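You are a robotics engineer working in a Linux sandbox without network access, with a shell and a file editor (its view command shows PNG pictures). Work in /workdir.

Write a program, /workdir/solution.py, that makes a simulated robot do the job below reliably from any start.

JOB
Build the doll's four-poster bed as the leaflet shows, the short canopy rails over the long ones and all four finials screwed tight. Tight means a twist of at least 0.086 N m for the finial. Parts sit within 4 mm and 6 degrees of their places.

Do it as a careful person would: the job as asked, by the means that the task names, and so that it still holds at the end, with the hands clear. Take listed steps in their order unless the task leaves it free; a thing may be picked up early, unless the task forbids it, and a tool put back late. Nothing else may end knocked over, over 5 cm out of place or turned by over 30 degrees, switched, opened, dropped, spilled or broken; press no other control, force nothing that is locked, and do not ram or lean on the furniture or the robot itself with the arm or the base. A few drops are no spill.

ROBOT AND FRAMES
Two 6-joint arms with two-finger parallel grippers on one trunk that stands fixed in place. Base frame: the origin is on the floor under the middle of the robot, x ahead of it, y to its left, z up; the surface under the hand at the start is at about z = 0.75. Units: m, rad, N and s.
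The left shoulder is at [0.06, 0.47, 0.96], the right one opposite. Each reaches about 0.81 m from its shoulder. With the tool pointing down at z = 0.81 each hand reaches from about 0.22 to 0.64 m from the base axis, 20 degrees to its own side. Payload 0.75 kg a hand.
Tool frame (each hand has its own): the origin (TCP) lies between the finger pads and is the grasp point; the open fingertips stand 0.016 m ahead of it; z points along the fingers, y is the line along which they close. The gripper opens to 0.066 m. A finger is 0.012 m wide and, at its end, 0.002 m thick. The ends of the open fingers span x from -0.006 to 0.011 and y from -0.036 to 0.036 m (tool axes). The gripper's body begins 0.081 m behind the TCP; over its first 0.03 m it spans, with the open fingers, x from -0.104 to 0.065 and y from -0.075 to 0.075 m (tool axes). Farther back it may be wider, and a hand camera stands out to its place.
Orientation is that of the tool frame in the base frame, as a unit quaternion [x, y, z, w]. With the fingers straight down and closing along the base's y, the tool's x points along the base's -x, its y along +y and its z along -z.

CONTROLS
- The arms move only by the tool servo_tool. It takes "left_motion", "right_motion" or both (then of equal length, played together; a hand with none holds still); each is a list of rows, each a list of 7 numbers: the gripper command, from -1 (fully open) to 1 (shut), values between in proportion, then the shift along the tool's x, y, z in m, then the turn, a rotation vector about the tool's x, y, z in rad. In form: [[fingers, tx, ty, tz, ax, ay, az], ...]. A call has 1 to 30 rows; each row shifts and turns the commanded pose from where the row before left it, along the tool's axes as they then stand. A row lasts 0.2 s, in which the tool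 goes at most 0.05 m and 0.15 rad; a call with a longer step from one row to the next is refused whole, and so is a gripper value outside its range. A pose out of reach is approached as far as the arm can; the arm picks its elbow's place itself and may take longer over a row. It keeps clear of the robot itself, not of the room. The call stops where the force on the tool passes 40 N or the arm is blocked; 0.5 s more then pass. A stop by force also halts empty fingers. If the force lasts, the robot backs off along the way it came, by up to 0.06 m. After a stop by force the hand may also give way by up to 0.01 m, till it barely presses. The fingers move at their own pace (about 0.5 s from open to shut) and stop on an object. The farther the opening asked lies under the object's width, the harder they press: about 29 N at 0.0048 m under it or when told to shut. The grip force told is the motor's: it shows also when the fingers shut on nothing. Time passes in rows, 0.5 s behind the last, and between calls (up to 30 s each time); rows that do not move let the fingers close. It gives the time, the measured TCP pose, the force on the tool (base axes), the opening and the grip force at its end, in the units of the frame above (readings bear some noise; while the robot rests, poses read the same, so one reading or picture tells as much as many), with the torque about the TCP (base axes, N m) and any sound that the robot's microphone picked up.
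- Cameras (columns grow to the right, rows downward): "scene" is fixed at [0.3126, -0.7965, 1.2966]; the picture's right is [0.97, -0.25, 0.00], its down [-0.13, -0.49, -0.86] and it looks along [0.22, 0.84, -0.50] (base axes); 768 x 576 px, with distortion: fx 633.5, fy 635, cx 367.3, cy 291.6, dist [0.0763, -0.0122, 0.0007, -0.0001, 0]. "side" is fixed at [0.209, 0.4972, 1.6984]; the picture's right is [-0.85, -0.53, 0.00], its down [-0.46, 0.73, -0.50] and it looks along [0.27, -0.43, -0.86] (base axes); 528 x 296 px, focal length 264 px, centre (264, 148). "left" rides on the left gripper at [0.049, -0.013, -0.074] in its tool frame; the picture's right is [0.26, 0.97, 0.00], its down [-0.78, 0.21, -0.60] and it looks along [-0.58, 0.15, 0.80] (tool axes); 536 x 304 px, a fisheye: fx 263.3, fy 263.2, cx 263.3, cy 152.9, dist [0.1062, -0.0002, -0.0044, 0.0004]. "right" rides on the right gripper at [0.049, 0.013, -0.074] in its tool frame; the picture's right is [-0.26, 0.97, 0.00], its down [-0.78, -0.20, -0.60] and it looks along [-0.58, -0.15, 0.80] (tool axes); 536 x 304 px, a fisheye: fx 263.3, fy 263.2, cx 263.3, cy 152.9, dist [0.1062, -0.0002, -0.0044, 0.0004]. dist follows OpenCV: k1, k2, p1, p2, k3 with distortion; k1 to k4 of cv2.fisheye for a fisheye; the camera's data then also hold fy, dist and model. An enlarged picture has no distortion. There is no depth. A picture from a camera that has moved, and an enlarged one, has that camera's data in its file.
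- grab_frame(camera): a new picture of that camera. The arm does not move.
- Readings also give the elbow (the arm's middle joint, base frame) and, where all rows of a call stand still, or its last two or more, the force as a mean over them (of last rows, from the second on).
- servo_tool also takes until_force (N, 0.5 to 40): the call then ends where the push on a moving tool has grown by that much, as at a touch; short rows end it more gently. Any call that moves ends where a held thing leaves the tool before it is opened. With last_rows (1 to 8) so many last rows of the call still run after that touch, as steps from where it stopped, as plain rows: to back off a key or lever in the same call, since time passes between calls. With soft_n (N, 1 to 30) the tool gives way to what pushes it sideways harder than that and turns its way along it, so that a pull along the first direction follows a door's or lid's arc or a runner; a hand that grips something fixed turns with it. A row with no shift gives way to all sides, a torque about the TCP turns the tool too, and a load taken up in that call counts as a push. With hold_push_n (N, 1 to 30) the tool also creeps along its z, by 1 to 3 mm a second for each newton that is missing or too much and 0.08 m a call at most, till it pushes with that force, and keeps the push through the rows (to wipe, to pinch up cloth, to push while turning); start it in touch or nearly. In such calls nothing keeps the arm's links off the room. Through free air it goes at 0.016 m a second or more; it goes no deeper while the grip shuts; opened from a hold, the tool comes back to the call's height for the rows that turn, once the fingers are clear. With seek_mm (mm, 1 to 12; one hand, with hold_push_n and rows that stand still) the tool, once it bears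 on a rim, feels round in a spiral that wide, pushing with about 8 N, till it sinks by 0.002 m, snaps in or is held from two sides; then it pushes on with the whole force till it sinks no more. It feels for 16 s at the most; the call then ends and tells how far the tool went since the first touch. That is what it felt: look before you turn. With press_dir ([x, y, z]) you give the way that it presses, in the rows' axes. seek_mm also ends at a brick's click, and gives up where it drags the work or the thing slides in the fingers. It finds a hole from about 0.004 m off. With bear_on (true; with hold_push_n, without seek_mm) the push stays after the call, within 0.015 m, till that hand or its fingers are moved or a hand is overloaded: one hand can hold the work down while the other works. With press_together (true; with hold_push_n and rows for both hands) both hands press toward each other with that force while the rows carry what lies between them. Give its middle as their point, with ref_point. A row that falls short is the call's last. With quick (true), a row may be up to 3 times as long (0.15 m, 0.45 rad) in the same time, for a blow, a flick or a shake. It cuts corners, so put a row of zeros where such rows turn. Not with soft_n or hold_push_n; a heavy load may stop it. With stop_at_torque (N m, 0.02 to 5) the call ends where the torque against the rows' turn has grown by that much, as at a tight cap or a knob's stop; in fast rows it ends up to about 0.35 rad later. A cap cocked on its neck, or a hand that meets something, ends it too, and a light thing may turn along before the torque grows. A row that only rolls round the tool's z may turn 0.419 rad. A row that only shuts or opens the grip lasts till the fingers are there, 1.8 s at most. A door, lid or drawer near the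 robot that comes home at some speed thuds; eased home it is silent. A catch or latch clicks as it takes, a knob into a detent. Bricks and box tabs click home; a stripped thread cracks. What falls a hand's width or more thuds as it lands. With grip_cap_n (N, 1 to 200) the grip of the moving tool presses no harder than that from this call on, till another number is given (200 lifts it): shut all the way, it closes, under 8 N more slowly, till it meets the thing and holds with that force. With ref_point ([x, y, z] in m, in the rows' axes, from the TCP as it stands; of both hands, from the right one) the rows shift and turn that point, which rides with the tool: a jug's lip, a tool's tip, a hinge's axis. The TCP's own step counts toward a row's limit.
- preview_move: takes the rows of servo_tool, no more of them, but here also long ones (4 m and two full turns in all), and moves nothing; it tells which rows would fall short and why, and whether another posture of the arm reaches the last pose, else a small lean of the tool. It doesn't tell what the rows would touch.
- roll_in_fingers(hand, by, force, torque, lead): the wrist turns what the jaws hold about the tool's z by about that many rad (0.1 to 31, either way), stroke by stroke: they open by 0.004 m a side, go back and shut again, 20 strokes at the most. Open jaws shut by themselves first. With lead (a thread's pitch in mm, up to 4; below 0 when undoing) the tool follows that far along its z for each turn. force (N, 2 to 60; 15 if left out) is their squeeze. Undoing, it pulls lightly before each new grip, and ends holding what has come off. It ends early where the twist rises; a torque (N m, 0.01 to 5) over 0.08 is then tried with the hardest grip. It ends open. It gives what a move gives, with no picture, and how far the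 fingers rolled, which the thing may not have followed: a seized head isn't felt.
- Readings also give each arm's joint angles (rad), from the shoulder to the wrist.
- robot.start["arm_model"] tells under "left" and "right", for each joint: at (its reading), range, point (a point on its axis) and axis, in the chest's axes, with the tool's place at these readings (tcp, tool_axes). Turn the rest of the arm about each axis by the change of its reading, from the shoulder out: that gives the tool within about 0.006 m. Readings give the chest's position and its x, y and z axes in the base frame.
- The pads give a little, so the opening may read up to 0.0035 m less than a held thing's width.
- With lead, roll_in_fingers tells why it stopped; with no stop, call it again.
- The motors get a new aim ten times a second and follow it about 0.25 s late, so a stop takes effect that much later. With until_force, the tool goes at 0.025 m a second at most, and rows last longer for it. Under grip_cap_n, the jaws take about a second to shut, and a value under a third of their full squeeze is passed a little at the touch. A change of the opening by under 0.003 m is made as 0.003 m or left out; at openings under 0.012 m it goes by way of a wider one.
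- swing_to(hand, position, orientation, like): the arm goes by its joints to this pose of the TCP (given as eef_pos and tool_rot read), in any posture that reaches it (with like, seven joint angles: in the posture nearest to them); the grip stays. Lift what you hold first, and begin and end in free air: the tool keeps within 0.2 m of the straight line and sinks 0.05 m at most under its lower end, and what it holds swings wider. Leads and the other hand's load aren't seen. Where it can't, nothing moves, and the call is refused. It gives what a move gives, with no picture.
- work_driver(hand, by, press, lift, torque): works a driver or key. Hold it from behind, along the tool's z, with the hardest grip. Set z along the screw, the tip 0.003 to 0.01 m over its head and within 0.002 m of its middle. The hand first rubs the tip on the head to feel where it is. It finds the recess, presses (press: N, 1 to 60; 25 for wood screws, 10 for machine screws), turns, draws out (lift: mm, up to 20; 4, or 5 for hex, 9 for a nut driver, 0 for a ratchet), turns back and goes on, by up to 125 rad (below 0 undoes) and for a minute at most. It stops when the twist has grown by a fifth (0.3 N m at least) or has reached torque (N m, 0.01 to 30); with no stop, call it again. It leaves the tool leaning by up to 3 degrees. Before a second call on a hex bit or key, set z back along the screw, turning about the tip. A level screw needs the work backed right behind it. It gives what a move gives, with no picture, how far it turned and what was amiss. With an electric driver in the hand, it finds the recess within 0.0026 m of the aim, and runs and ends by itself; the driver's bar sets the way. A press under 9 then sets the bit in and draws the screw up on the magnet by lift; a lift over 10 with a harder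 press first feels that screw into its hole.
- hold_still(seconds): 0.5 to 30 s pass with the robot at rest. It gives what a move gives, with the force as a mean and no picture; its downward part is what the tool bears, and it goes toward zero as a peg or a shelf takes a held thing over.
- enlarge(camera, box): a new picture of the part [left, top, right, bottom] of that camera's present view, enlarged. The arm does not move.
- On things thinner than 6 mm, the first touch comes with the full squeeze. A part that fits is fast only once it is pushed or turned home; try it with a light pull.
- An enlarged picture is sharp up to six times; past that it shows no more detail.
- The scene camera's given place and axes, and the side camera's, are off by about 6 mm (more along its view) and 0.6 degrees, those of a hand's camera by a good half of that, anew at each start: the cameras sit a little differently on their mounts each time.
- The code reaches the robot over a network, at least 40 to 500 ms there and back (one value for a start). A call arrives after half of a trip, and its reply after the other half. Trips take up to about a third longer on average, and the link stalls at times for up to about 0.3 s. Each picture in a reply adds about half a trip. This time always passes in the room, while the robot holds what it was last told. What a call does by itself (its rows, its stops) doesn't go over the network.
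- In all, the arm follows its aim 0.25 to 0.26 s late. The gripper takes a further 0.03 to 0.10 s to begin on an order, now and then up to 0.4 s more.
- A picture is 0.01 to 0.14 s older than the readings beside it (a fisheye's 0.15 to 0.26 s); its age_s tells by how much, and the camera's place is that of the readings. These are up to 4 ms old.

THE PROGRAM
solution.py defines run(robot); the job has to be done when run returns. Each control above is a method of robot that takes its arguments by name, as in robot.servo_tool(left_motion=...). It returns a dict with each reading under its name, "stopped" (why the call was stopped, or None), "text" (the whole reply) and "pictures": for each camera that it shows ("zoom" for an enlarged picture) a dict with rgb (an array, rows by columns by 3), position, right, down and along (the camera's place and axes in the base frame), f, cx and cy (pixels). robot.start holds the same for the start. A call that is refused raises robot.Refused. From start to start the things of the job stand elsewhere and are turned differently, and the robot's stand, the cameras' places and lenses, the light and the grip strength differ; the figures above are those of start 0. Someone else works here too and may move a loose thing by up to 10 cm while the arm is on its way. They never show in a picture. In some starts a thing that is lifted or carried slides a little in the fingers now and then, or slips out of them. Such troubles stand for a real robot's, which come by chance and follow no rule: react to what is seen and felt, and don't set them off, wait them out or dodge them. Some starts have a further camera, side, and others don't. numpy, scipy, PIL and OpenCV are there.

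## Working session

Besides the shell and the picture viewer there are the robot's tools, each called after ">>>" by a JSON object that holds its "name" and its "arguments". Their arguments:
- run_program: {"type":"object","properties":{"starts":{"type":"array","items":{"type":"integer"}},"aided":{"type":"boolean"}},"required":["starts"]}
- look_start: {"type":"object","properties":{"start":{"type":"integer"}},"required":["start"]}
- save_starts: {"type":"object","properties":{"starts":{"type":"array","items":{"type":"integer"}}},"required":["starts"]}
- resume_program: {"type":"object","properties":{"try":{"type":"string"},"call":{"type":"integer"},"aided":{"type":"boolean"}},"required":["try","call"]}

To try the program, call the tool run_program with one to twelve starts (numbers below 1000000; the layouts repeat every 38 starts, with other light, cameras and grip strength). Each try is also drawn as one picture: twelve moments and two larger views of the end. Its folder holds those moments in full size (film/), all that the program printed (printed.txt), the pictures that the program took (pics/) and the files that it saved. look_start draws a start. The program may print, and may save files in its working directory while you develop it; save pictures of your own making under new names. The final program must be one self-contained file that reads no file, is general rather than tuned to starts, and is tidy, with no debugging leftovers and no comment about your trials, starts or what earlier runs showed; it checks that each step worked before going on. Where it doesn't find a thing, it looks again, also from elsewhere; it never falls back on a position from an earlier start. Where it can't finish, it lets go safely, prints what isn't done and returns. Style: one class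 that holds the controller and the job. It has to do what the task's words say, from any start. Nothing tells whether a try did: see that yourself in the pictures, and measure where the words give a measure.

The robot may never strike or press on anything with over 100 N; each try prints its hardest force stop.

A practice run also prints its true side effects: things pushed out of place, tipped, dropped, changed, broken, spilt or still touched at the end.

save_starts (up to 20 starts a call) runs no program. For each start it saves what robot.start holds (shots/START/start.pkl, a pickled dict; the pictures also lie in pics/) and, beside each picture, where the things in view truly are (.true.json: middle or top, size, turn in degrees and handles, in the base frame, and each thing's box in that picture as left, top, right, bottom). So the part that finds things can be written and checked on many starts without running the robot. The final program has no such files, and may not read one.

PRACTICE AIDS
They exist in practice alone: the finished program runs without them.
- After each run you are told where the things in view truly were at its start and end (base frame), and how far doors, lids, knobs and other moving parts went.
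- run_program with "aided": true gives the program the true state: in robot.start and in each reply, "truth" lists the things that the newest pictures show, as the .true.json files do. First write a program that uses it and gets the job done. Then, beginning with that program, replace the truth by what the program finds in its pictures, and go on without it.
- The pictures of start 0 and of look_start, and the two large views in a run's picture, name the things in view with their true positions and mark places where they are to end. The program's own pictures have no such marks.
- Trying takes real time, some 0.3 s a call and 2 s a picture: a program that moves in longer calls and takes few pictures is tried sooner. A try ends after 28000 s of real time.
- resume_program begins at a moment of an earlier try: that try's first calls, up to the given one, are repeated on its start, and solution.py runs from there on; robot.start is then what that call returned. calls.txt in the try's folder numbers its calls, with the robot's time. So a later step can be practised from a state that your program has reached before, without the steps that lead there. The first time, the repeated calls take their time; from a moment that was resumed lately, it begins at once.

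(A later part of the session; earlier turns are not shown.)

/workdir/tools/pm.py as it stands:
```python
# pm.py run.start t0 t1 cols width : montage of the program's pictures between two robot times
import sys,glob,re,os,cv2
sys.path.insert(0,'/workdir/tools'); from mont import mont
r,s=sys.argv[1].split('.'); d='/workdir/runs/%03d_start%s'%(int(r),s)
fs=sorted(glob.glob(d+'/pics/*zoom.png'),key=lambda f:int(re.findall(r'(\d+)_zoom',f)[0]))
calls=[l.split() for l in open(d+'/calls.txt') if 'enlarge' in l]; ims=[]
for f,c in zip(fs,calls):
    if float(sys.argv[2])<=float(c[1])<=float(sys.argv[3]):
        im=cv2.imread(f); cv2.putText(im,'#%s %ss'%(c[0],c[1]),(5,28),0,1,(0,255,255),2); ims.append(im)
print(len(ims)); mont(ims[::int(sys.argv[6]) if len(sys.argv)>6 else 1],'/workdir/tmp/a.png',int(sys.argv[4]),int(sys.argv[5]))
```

View /workdir/tmp/ends050.png

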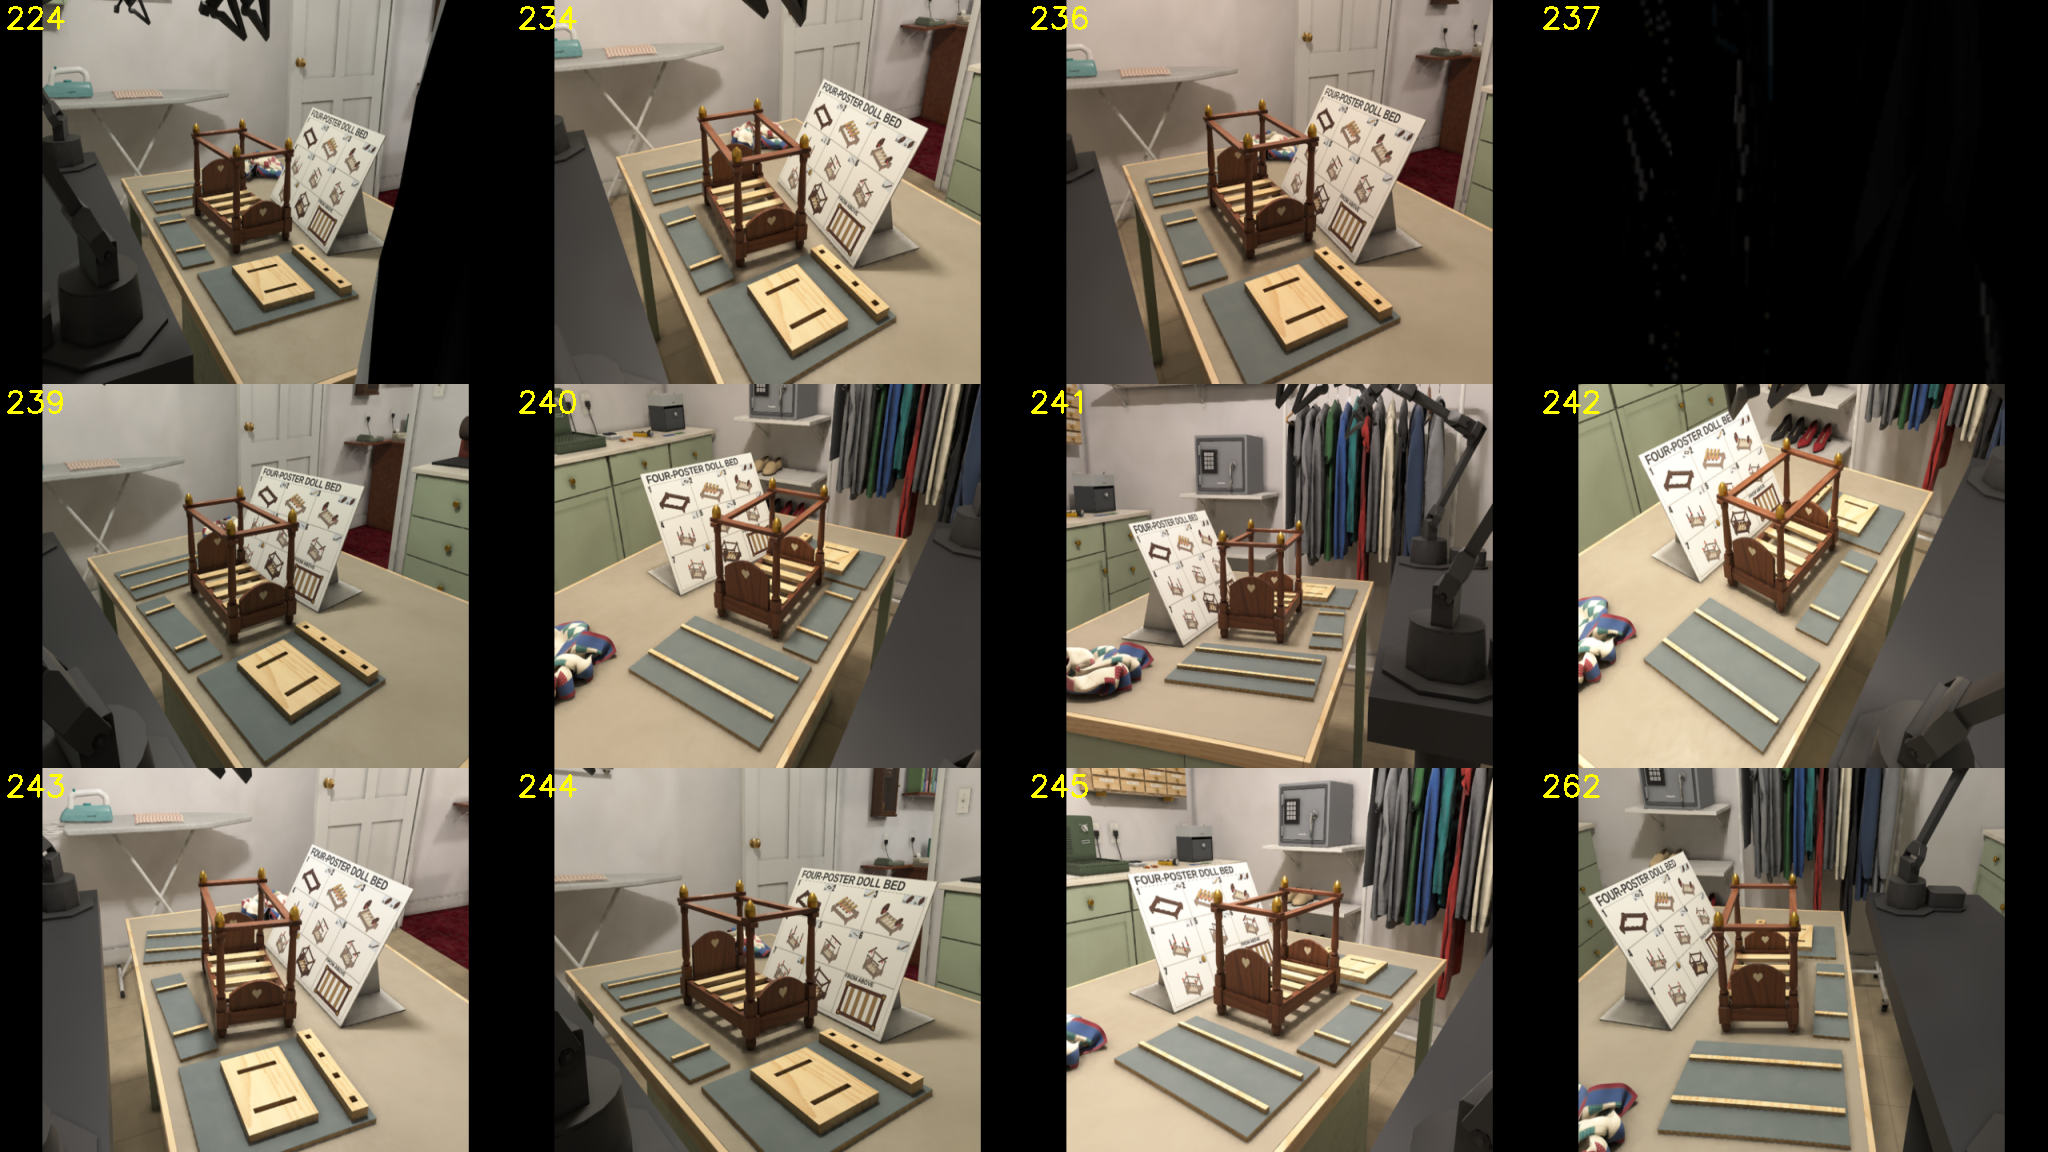

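```bash
cd /workdir && python tools/pm.py 50.237 2120 2190 4 380
```

```text
9
```

View /workdir/tmp/a.png

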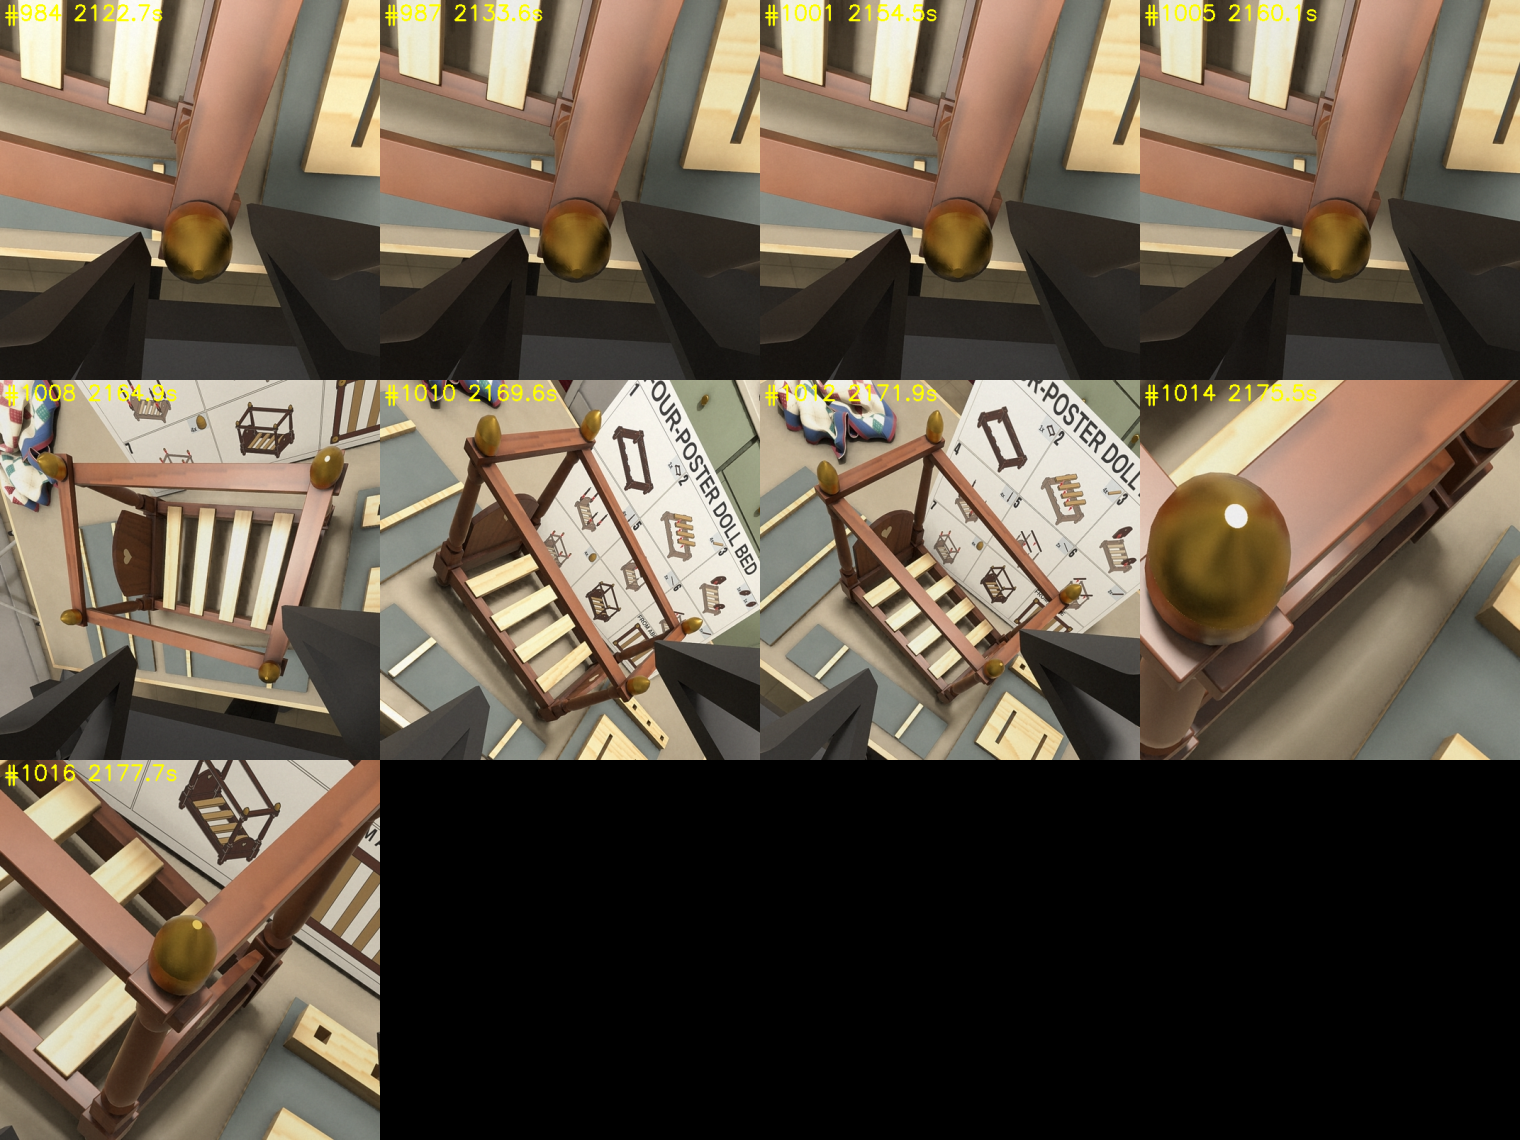

